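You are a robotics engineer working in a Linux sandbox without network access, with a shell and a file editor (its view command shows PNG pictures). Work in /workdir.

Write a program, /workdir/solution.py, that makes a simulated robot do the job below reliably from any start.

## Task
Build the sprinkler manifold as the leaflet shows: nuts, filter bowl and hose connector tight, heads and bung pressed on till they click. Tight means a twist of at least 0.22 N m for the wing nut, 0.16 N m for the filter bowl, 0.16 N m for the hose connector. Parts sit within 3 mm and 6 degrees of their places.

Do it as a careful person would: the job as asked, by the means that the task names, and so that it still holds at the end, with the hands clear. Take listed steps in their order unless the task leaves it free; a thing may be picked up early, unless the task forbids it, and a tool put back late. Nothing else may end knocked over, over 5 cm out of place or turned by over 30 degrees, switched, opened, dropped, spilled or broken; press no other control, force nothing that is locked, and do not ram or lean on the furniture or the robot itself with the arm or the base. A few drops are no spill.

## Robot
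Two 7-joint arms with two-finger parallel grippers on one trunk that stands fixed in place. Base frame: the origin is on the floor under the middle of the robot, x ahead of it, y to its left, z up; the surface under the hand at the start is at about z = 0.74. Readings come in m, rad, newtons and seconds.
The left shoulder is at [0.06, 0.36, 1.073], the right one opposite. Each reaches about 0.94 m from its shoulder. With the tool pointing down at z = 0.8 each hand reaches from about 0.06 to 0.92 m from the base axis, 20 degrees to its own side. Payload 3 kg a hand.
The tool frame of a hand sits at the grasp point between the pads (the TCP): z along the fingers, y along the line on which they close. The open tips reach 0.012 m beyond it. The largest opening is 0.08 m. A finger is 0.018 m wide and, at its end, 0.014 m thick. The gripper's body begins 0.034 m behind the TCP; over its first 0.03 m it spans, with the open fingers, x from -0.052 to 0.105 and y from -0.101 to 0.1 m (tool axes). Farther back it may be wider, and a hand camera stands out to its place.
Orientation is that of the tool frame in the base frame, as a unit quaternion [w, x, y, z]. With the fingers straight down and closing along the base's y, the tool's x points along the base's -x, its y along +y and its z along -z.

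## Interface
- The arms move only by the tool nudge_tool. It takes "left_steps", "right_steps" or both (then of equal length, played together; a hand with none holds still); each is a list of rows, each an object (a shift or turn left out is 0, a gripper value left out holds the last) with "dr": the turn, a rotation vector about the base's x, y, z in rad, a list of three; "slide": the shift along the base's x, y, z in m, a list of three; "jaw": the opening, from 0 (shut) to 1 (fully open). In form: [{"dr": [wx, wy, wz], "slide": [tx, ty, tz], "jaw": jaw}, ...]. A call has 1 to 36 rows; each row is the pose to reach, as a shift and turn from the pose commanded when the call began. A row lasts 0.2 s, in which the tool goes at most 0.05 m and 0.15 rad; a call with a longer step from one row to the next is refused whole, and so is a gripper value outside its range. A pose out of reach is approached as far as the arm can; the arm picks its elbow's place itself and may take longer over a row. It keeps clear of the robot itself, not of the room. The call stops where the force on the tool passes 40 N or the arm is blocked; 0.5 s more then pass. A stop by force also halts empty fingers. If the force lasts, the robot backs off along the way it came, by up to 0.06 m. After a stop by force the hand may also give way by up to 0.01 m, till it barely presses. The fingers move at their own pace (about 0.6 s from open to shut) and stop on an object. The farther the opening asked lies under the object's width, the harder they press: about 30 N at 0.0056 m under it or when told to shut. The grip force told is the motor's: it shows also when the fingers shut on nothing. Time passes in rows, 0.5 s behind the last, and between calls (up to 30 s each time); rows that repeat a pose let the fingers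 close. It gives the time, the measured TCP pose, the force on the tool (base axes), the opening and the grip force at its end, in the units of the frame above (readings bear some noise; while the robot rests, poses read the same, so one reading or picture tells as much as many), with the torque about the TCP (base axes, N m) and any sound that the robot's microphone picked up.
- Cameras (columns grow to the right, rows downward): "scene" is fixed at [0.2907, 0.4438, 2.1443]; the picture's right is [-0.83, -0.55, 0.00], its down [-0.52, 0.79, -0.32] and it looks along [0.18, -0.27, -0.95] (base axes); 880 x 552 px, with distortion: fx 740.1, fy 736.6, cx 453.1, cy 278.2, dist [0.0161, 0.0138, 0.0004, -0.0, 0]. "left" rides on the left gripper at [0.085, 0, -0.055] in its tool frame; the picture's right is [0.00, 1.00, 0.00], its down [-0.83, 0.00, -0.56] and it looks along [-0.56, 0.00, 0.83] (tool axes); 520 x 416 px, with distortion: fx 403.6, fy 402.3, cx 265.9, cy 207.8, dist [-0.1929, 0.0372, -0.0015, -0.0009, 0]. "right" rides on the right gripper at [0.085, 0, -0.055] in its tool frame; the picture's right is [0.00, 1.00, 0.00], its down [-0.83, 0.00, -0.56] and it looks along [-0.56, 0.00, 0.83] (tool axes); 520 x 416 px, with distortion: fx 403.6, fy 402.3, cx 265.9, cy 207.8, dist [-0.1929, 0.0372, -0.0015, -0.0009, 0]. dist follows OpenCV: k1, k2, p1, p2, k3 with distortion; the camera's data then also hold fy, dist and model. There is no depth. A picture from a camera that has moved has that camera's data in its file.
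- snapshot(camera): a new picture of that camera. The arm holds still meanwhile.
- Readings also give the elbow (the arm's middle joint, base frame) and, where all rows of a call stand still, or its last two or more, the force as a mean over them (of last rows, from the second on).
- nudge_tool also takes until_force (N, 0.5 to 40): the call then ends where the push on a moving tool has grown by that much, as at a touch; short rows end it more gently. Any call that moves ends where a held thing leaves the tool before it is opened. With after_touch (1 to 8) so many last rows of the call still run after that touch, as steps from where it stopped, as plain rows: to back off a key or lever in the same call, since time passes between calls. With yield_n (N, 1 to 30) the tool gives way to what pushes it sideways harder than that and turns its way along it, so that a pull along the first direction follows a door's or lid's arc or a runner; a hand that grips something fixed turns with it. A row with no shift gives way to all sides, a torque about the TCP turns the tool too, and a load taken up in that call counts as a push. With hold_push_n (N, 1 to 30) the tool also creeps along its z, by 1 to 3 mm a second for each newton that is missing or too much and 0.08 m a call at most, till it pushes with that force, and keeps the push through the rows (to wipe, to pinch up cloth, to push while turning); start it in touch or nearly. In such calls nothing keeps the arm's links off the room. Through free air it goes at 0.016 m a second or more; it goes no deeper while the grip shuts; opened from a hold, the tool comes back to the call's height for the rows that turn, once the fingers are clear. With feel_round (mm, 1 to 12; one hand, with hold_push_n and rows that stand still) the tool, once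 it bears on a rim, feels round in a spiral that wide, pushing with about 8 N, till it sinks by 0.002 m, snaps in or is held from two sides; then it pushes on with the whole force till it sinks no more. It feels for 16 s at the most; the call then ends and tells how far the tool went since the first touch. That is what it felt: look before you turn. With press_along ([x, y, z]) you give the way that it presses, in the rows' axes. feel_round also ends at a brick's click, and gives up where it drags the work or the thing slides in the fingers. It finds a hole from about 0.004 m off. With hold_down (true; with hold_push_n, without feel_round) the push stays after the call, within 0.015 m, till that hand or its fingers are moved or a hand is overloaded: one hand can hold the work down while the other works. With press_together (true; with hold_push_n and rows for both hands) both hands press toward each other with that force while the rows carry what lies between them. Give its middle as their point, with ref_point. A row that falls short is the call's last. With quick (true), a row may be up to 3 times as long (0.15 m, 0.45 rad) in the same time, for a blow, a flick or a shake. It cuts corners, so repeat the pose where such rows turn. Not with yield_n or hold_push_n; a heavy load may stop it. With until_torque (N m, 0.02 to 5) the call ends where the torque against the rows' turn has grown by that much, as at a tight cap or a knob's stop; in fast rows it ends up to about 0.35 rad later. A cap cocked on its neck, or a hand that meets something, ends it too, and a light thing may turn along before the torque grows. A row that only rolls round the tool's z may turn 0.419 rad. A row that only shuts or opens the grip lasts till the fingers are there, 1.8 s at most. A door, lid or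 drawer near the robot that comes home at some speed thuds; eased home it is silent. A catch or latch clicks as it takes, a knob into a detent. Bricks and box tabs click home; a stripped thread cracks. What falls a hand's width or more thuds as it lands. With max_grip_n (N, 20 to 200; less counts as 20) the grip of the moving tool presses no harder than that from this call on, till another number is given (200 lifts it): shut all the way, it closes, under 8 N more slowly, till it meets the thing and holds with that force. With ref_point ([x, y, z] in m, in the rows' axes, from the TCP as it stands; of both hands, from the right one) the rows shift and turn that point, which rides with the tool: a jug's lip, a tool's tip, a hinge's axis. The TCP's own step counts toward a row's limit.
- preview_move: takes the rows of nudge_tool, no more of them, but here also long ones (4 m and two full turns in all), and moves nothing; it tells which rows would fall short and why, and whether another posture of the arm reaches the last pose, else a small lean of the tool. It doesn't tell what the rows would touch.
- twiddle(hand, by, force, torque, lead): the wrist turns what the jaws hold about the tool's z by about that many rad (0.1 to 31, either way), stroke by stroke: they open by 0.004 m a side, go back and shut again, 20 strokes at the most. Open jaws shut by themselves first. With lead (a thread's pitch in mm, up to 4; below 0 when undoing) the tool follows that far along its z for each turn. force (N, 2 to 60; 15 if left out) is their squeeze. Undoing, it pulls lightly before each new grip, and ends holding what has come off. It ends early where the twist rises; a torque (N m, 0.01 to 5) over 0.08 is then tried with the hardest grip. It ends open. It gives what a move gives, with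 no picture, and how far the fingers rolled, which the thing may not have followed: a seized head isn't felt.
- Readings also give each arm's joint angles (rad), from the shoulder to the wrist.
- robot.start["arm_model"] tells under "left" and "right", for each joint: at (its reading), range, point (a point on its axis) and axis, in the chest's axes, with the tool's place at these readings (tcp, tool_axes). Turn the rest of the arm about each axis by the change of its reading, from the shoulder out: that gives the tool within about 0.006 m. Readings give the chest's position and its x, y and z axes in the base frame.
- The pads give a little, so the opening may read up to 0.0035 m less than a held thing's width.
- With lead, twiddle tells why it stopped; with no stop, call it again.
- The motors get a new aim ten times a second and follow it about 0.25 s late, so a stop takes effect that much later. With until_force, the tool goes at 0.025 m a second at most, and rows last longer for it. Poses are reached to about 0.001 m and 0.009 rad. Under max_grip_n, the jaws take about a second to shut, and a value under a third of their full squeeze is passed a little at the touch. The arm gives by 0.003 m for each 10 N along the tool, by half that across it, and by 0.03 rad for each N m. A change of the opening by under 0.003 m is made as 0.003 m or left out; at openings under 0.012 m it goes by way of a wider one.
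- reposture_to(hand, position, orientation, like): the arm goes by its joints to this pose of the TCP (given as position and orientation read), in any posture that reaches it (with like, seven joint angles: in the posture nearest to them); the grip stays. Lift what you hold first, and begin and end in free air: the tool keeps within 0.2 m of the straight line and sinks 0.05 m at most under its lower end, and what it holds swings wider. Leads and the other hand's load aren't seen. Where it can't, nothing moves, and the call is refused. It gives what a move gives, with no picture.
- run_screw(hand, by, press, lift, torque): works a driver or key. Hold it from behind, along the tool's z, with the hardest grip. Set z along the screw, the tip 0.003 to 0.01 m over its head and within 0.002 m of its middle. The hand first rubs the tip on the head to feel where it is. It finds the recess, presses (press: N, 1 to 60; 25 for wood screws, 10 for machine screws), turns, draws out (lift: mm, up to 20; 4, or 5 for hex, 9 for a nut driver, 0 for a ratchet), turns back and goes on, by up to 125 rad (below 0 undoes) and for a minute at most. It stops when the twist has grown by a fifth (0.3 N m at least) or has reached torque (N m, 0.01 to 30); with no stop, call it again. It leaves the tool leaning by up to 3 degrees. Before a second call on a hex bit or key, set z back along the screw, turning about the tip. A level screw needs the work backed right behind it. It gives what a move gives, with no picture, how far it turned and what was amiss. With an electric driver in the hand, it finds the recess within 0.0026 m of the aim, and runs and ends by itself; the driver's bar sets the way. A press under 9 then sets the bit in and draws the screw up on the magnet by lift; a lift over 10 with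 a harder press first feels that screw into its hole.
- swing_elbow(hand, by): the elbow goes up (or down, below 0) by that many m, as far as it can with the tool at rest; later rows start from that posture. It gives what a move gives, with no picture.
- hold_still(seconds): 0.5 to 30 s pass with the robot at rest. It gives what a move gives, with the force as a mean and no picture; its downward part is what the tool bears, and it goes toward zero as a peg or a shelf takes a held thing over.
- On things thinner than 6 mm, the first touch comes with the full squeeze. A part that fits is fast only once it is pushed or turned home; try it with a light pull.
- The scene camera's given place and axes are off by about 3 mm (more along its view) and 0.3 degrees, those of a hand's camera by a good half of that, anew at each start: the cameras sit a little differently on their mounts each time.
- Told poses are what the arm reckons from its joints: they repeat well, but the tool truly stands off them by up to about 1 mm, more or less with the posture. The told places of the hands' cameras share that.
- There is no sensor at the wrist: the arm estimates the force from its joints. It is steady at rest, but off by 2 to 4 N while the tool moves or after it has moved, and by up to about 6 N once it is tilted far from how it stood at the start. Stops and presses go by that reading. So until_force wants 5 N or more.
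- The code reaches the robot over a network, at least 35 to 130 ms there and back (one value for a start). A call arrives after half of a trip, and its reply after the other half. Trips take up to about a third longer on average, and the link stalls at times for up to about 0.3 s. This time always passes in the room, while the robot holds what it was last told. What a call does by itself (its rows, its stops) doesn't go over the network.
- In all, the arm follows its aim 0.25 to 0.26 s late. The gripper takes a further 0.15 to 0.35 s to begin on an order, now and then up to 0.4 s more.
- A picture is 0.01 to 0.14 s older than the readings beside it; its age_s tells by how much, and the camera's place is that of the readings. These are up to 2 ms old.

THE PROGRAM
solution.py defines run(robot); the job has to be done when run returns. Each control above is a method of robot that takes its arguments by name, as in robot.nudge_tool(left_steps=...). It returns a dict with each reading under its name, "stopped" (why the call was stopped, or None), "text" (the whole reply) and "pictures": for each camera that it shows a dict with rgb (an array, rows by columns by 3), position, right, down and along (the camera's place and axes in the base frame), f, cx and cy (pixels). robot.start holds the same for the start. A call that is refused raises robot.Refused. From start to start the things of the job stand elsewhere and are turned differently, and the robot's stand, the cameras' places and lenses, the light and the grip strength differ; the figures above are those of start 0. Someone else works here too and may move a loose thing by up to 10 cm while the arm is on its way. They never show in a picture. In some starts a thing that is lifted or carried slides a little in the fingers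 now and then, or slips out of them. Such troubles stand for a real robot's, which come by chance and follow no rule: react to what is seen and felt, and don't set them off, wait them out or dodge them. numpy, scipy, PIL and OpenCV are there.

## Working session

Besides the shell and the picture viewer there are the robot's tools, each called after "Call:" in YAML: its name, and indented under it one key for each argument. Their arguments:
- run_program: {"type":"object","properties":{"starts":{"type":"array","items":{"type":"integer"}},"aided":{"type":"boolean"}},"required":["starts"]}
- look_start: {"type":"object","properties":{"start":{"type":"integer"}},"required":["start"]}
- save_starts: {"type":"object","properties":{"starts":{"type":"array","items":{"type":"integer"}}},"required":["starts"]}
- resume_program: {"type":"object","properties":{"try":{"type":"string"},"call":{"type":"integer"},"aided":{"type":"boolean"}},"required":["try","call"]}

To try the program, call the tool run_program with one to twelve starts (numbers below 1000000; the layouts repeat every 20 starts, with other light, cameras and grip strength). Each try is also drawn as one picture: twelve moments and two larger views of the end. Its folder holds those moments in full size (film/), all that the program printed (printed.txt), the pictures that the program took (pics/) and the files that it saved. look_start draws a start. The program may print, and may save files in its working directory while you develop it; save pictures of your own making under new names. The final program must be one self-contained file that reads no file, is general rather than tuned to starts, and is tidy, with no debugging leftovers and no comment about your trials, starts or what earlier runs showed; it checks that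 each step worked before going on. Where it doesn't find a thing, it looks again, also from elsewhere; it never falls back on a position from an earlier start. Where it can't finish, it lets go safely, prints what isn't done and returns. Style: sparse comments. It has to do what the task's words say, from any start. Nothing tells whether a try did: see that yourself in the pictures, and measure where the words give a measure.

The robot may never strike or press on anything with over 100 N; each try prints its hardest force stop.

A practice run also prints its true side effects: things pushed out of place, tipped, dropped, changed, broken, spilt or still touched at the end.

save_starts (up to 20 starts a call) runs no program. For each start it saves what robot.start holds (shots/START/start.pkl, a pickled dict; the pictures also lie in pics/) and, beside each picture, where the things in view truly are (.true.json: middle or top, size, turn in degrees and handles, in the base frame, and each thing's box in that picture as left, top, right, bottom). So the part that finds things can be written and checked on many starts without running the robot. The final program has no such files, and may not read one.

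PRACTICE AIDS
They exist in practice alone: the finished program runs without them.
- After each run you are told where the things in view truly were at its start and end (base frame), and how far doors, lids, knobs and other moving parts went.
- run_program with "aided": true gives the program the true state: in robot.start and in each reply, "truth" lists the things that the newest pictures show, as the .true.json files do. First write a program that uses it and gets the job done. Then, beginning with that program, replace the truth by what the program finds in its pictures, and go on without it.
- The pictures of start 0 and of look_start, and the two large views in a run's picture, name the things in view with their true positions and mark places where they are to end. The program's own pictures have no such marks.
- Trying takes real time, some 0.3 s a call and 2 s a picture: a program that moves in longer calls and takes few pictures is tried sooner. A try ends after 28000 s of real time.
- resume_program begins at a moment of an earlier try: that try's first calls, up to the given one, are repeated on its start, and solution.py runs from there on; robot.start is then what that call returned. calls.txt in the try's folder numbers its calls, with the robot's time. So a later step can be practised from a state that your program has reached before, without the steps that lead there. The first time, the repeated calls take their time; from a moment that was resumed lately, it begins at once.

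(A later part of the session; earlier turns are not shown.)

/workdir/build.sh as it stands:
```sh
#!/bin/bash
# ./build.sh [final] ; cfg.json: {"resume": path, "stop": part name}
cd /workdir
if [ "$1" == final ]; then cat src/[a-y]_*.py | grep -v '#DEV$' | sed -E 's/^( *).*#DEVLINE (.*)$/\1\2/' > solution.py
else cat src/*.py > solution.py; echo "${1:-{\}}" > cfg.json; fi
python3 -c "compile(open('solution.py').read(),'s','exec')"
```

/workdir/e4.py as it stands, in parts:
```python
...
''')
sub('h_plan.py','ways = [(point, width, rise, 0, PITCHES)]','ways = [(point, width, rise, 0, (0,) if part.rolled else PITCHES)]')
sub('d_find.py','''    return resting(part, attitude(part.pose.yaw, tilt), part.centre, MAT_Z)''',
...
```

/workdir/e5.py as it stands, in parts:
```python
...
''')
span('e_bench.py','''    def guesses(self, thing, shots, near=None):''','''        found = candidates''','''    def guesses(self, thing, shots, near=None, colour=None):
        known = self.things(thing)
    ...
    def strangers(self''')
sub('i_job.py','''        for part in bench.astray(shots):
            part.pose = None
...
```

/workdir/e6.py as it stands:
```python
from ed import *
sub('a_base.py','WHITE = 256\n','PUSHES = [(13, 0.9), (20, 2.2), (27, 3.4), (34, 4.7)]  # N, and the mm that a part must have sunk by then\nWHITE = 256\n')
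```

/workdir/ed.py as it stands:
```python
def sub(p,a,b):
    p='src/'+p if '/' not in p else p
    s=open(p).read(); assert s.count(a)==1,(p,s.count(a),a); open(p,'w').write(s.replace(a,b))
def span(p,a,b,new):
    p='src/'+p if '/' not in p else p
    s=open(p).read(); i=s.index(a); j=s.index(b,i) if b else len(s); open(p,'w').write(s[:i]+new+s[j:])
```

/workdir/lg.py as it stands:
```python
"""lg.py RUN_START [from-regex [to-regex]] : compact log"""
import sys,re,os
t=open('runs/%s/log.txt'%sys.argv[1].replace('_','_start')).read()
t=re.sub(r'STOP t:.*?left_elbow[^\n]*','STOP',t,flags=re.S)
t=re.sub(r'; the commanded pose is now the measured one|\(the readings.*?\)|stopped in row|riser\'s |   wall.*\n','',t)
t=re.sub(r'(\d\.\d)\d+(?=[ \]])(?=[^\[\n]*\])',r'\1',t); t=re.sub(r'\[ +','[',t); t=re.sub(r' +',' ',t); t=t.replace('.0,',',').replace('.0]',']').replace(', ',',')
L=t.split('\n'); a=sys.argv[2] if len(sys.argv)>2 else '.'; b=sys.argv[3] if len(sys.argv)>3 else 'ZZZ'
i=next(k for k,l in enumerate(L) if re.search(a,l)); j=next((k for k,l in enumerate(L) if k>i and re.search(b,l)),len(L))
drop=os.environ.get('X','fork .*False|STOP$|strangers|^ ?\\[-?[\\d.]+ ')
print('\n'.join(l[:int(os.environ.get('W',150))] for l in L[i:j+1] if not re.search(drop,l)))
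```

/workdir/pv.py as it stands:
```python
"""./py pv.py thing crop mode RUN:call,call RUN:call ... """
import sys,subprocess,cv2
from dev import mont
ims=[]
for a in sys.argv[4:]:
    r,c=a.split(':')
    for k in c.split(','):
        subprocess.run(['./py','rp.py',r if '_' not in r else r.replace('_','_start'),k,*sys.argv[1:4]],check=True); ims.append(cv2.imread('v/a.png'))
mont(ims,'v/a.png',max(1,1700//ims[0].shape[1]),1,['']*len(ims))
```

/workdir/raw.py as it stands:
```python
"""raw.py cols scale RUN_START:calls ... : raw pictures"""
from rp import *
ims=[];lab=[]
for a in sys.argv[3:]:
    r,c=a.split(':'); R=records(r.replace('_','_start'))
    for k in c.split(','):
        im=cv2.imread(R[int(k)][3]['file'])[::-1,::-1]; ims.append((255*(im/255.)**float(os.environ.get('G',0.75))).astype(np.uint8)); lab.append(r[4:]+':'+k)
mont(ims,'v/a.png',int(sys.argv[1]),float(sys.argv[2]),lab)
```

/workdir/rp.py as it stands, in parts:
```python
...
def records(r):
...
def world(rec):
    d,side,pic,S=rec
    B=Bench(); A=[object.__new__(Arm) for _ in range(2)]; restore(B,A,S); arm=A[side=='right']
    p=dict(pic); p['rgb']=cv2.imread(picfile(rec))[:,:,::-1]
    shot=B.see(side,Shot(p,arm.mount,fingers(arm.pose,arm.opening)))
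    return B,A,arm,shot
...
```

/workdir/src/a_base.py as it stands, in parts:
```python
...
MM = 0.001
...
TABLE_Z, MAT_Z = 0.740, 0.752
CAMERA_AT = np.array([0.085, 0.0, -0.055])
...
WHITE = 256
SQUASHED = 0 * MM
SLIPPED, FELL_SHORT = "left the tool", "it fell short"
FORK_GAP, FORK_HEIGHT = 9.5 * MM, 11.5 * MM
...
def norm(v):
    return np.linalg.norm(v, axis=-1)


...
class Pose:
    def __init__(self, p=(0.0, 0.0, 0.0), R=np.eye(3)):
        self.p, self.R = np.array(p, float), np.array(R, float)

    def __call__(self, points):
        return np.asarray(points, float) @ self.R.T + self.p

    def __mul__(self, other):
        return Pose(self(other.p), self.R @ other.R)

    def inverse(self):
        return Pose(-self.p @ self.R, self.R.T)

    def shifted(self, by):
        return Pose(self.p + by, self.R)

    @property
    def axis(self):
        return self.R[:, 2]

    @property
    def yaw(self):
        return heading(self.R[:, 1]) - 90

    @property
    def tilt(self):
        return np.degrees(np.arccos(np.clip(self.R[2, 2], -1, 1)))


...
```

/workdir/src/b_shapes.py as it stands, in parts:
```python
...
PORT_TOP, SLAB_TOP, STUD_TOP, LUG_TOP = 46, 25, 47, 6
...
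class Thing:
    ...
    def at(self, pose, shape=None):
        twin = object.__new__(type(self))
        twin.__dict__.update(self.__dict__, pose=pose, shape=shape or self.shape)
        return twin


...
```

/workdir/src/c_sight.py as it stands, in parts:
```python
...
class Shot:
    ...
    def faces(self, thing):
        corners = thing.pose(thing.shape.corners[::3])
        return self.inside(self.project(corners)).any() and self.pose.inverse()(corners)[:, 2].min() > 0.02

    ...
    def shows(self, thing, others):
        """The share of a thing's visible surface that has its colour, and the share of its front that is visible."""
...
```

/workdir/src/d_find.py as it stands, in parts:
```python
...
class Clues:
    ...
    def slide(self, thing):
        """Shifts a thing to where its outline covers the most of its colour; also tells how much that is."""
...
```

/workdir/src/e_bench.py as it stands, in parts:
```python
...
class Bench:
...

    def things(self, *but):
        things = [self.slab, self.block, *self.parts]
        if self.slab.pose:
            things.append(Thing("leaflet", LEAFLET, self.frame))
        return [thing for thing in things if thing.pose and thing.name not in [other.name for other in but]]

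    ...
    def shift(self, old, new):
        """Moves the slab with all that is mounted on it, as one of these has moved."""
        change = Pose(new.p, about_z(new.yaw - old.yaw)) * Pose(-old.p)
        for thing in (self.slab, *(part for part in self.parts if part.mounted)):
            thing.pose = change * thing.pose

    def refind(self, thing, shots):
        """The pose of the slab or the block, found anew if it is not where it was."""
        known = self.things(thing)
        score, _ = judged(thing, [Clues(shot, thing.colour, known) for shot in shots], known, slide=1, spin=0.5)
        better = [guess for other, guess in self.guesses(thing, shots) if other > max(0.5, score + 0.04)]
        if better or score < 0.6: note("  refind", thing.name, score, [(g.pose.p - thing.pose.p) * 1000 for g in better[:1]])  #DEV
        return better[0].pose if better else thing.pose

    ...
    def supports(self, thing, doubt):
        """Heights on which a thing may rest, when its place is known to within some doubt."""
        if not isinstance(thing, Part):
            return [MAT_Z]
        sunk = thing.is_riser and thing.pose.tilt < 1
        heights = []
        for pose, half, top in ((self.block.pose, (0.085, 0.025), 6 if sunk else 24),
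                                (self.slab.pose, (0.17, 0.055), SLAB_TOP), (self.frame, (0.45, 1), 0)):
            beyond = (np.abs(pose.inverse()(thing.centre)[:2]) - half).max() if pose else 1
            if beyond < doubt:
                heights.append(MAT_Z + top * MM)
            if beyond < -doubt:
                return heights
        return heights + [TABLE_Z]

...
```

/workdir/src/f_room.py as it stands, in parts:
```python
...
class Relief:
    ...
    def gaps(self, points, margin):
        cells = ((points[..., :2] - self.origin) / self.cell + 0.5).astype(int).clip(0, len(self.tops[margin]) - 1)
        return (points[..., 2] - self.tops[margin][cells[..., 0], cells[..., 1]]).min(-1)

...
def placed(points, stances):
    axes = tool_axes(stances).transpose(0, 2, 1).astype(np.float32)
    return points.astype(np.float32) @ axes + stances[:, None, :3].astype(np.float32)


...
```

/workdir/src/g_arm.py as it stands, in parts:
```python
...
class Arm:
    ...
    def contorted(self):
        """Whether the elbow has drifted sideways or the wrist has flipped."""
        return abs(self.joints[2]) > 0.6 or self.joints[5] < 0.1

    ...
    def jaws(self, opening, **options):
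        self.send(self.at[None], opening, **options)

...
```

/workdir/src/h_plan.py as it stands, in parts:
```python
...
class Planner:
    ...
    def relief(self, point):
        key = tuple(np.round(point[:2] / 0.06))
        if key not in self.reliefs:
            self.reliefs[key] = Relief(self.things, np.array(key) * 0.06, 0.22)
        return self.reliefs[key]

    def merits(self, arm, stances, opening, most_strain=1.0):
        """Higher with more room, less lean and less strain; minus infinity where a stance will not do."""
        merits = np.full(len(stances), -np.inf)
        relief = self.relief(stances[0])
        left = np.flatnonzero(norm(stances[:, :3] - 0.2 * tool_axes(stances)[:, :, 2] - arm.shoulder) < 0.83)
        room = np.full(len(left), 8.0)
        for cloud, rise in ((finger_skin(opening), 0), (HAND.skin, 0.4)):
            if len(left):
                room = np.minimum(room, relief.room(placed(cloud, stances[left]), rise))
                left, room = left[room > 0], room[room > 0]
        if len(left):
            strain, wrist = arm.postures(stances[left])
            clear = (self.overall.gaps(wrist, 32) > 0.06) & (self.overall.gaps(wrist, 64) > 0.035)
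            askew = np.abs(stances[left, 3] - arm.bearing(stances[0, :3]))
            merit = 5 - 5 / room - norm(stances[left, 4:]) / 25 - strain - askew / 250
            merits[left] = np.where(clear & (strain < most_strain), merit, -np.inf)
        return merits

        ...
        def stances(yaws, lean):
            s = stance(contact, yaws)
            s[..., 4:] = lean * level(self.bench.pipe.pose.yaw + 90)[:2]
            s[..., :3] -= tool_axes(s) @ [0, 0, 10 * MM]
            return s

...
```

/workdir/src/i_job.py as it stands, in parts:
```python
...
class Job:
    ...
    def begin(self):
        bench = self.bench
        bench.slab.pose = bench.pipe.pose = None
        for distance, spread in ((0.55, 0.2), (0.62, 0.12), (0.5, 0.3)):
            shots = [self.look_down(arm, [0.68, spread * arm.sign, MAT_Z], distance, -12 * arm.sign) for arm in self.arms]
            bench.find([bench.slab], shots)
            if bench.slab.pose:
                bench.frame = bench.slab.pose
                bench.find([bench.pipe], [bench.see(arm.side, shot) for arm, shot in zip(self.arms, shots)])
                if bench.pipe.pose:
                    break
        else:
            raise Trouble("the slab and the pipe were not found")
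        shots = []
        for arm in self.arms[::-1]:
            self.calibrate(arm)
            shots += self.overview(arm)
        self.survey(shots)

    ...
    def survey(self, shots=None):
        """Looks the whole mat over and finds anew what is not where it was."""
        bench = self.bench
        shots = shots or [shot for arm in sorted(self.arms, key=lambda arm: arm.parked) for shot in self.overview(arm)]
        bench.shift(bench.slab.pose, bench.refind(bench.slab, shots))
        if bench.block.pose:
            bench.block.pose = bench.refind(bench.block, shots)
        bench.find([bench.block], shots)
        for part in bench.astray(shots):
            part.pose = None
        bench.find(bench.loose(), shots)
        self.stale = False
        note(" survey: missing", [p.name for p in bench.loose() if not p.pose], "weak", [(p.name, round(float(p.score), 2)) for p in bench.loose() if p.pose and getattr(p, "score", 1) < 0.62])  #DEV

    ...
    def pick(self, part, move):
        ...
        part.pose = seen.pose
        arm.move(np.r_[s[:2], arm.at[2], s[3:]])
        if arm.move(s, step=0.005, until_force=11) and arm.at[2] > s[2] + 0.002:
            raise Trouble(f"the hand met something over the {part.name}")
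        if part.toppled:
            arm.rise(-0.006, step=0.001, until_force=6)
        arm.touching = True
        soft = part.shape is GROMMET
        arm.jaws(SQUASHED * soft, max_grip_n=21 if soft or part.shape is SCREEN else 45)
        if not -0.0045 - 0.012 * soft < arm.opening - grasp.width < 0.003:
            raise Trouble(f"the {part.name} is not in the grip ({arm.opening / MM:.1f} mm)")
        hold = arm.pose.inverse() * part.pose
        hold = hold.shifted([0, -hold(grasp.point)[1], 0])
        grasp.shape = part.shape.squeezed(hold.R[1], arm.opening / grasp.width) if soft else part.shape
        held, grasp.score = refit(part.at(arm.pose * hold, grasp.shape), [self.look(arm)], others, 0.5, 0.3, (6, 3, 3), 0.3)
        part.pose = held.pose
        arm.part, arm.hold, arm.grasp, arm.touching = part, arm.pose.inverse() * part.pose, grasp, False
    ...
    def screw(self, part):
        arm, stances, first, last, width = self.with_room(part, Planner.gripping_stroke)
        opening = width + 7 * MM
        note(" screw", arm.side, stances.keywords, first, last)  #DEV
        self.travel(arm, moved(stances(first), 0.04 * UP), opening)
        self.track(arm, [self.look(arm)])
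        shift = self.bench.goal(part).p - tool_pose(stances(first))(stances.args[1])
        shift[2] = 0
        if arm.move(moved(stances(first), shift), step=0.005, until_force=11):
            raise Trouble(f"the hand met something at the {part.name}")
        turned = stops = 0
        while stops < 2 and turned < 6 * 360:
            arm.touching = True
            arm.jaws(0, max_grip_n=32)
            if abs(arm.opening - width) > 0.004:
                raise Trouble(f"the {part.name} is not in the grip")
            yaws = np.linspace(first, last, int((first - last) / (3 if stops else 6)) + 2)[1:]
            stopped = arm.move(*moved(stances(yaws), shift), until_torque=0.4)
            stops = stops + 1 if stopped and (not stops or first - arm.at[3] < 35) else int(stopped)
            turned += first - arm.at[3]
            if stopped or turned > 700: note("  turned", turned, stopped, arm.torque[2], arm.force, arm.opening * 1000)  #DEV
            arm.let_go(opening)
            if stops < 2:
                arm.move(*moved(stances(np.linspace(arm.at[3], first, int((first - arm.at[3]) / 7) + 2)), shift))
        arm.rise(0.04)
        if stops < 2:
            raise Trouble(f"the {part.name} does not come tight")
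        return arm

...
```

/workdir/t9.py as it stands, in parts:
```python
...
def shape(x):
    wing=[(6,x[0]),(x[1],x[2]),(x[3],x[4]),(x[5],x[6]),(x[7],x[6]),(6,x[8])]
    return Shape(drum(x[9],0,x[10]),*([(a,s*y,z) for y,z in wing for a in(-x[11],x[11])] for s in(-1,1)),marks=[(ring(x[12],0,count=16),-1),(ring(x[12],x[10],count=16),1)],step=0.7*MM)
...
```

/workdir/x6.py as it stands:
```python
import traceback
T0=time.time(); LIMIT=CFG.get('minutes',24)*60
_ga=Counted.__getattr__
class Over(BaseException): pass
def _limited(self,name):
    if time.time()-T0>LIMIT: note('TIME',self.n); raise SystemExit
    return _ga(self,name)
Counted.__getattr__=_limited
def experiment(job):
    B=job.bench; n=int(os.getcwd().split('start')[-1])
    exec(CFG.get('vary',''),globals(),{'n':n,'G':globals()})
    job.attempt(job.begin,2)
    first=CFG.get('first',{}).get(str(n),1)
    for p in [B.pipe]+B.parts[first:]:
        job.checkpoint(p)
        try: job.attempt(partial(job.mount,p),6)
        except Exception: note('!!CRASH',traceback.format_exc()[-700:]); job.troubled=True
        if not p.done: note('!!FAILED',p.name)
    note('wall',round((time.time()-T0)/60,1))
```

```bash
cd /workdir
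cat > e7.py <<'EOF'
from ed import *
sub('a_base.py','SQUASHED = 0 * MM\n','')
sub('i_job.py','arm.jaws(SQUASHED * soft,','arm.jaws(0,')
sub('g_arm.py','abs(self.joints[2]) > 0.6 or','abs(self.joints[2]) > 1 - 0.4 * abs(self.joints[1]) or')
sub('e_bench.py','''    def things(self''','''    @property
    def lead(self):
        """The thing by which the assembly is followed."""
        return self.pipe if self.pipe.mounted else self.slab

    def things(self''')
sub('e_bench.py','''            return [MAT_Z]
''','''            return [MAT_Z]
        if thing.mounted:
            return [MAT_Z + SLAB_TOP * MM]
''')
sub('i_job.py','bench.shift(bench.slab.pose, bench.refind(bench.slab, shots))','bench.shift(bench.lead.pose, bench.refind(bench.lead, shots))')
sub('i_job.py','''        bench = self.bench
        lead = bench.pipe if bench.pipe.mounted else bench.slab
''','''        bench, lead = self.bench, self.bench.lead
''')
EOF
python3 e7.py; python3 lg.py 040_102 '== short riser call' 'picked' | tail -6;  python3 lg.py 040_102 '== green'; ./py pv.py "short riser" 0 o 040_102:132,138 && cp v/a.png v/b.png; ./py pv.py "short riser's grommet" 90 ro 040_102:59,61; python3 -c "
import cv2,numpy as np
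a=cv2.imread('v/a.png');b=cv2.imread('v/b.png');b=np.hstack(np.split(b,2)) if b.shape[0]>b.shape[1] else b;b=cv2.resize(b,(a.shape[1],b.shape[0]*a.shape[1]//b.shape[1]));cv2.imwrite('v/a.png',np.vstack([a,b]))"
```

```text
[130][132] refind slab 0.54 []
 astray blue head [np.float64(0.0),np.float64(0.0)]
 survey: missing [] weak []
 move short riser right 180/0 30/0 7.7 True 0
[134] hover 0.66 [1. 0.2] [0.6 0.9 -0]
[138] picked 0.0 13.8 [-0.2 0. -0.1 ]
== green head call 192 t 437.3 cpu 49
[195][197] inspect green head [(0.8,0,0,[377,-127,13])]
 move green head left -45/10 45/10 7.63 True 0
[200] hover 0.7 [0.9 1. ] [-0.5 -0.4 0. ]
TIME 201
```

View /workdir/v/a.png

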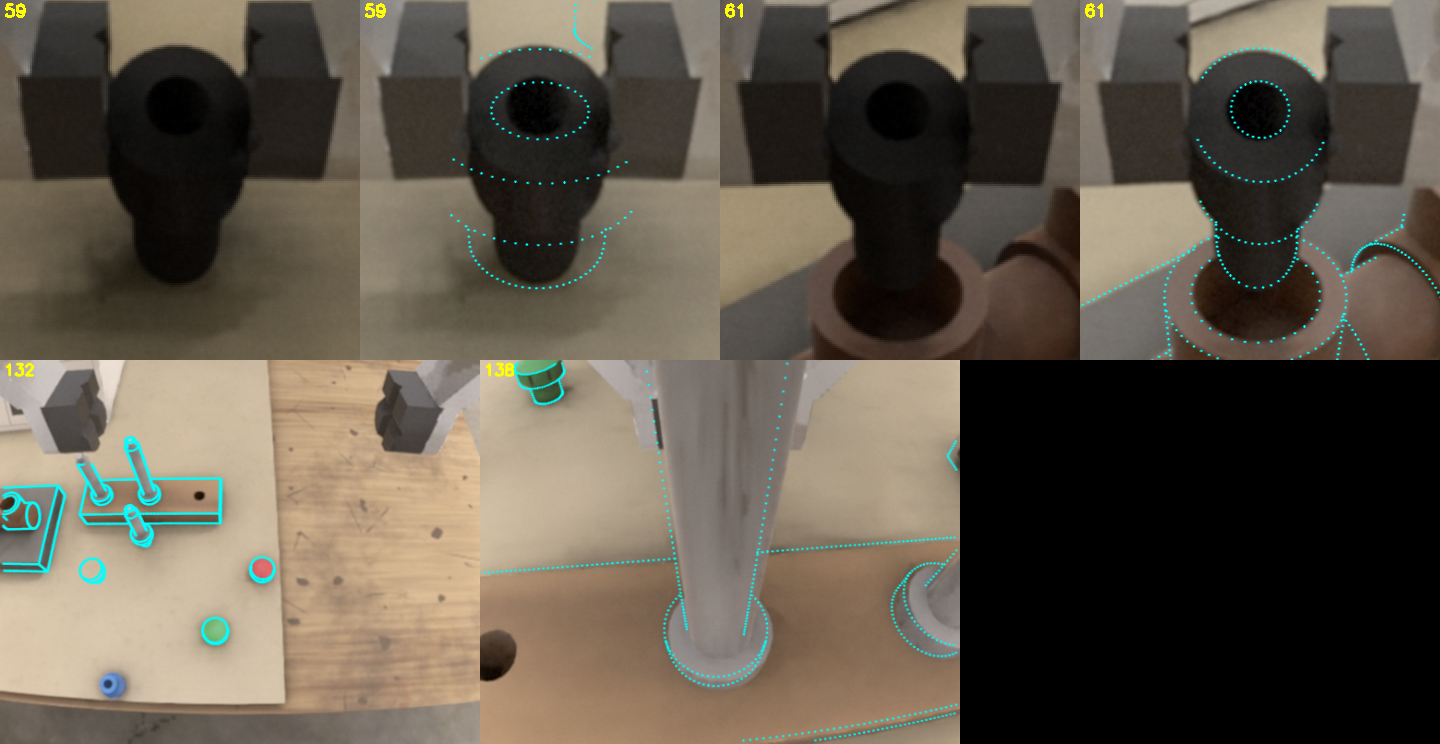

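```bash
cd /workdir && cat > e7.py <<'EOF'
from ed import *
sub('h_plan.py','''            merit = 5 - 5 / room - norm(stances[left, 4:]) / 25 - strain - askew / 250
''','''            blind = relief.gaps(placed(np.linspace(0, CAMERA_AT, 15), stances[left]), 5) < 0
            merit = 5 - 5 / room - norm(stances[left, 4:]) / 25 - strain - askew / 250 - blind
''')
EOF
python3 e7.py; cat > t24.py <<'EOF'
from rp import *
R=records('040_start102')
for k in R:
    B,A,arm,shot=world(R[k]); p=B.parts[-2]
    if p.pose and shot.faces(p): print(k,p.name,round(p.pose.tilt),(B.frame.inverse()(p.centre)*1000).round(),np.round(shot.shows(p,B.things(p)),2))
EOF
./py t24.py
```

```text
30 blue head 0 [235. -60.  13.] [0.96 0.36]
32 blue head 0 [235. -60.  13.] [0.86 1.  ]
50 blue head 0 [235. -60.  13.] [0.86 1.  ]
52 blue head 0 [235. -60.  13.] [0.87 1.  ]
55 blue head 0 [235. -60.  13.] [0.   0.94]
59 blue head 0 [235. -60.  13.] [0.   0.09]
108 blue head 0 [235. -60.  13.] [0. 0.]
115 blue head 0 [235. -60.  13.] [0.   0.26]
119 blue head 0 [235. -60.  13.] [0. 1.]
121 blue head 0 [235. -60.  13.] [0. 1.]
130 blue head 0 [235. -60.  13.] [0. 1.]
132 blue head 0 [235. -60.  13.] [0. 1.]
134 blue head 180 [ 272. -185.   13.] [1. 1.]
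152 blue head 180 [ 272. -185.   13.] [1.   0.36]
174 blue head 180 [ 272. -185.   13.] [1.   0.11]
195 blue head 180 [ 272. -185.   13.] [0.98 0.92]
```

```bash
cd /workdir && python3 lg.py 040_102 '== short grommet' 'picked'; sed -n 47,58p runs/040_start102/calls.txt | tr '\n' ';'; cat > t24.py <<'EOF'
from rp import *
R=records('040_start102')
for k in (50,52,55):
    B,A,arm,shot=world(R[k]); print(k,arm.side,[(a.at.round(3),a.parked) for a in A],B.parts[-2].centre)
EOF
./py t24.py; ./py raw.py 3 0.9 040_102:50,52,55
```

```text
== short grommet call 47 t 126.0 cpu 33
[50][52] inspect short grommet [(0.92,0,0,[187,-99,11])]
 move short grommet left -30/0 -30/0 8.32 True 0
[55] hover 0.86 [1. 1.] [-0.5 -0.4 -0]
[59] picked 0.72 17.2 [0.1 -0.0 0.5 ]
47 126.1 s snapshot;48 128.4 s nudge_tool;49 131.8 s nudge_tool;50 131.9 s snapshot;51 135.8 s nudge_tool;52 135.9 s snapshot;53 141.5 s nudge_tool;54 147.7 s nudge_tool;55 147.8 s snapshot;56 148.6 s nudge_tool;57 151.0 s nudge_tool;58 153.2 s nudge_tool;50 right [(array([0.6  , 0.6  , 1.1  , 0.   , 0.   , 0.038]), True), (array([ 0.561, -0.081,  0.868, 40.203, -9.23 , -7.738]), False)] [ 0.60326326 -0.12480016  0.765     ]
52 right [(array([0.6  , 0.6  , 1.1  , 0.   , 0.   , 0.038]), True), (array([  0.56 ,  -0.082,   0.869, -29.837, -10.344,   6.008]), False)] [ 0.60326326 -0.12480016  0.765     ]
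55 left [(array([  0.561,  -0.08 ,   0.823, -30.021,   0.015,   0.054]), False), (array([ 0.6  , -0.6  ,  1.1  ,  0.024,  0.024,  0.048]), True)] [ 0.60326326 -0.12480016  0.765     ]
```

View /workdir/v/a.png

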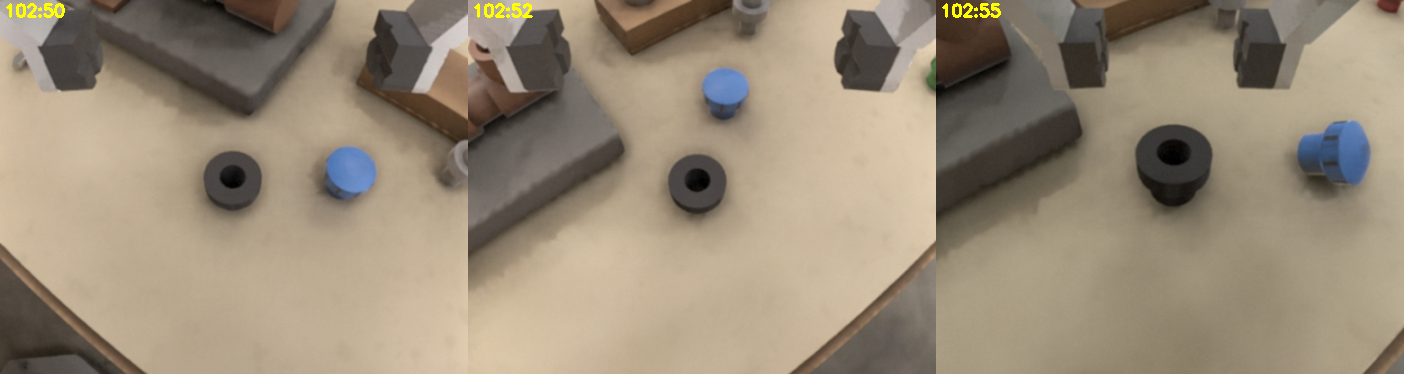

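```bash
cd /workdir && ./py t6.py 2,9 | cut -c1-1100 && ./build.sh '{"exp":"x6.py","minutes":110}'
```

```text
2 [0.64 0.12] 18s left wing nut: l -141/-38>-120/28 m3.9 @58,-150 t24 FORK ('r', 10, 170) | right wing nut: l 27/-20>5/-20 m3.2 @0,-120LYING r 5/0>150/-55 m3.7 @-3,-179 t34 FORK ('r', 19, 165) | filter bowl: l -139/20>-90/-58 m4.2 @-57,-152 t12 TURN ('l', -10, 60, -90) | hose connector: l 52/-20>5/-20 m3.7 @-119,-129LYING r 5/35>0/-48 m4.2 @0,-152 t6 TURN ('l', 10, -45, -130)
9 [ 0.77 -0.01] 17s left wing nut: l 4/0>-88/0 m3.0E @-68,-152LYING r 2/0>60/-55 m3.5 @115,-172 t35 FORK ('r', 10, 155) | right wing nut: l 67/10>-90/-45 m4.3 @-57,-152 t34 FORK ('l', 19, 50) | filter bowl: l 27/-55>-120/31 m4.8 @-60,-151 t3 TURN ('l', 10, 55, -95) | bung: l -102/30>-30/30 m5.3 | hose connector: l -62/38>-90/-49 m4.6 @-120,-151 t2 TURN ('l', 10, -45, -130) | long grommet: NONE | red head: r 45/30>150/-60 m3.8 @-62,-178LYING r 150/-38>-30/37 m4.9
```

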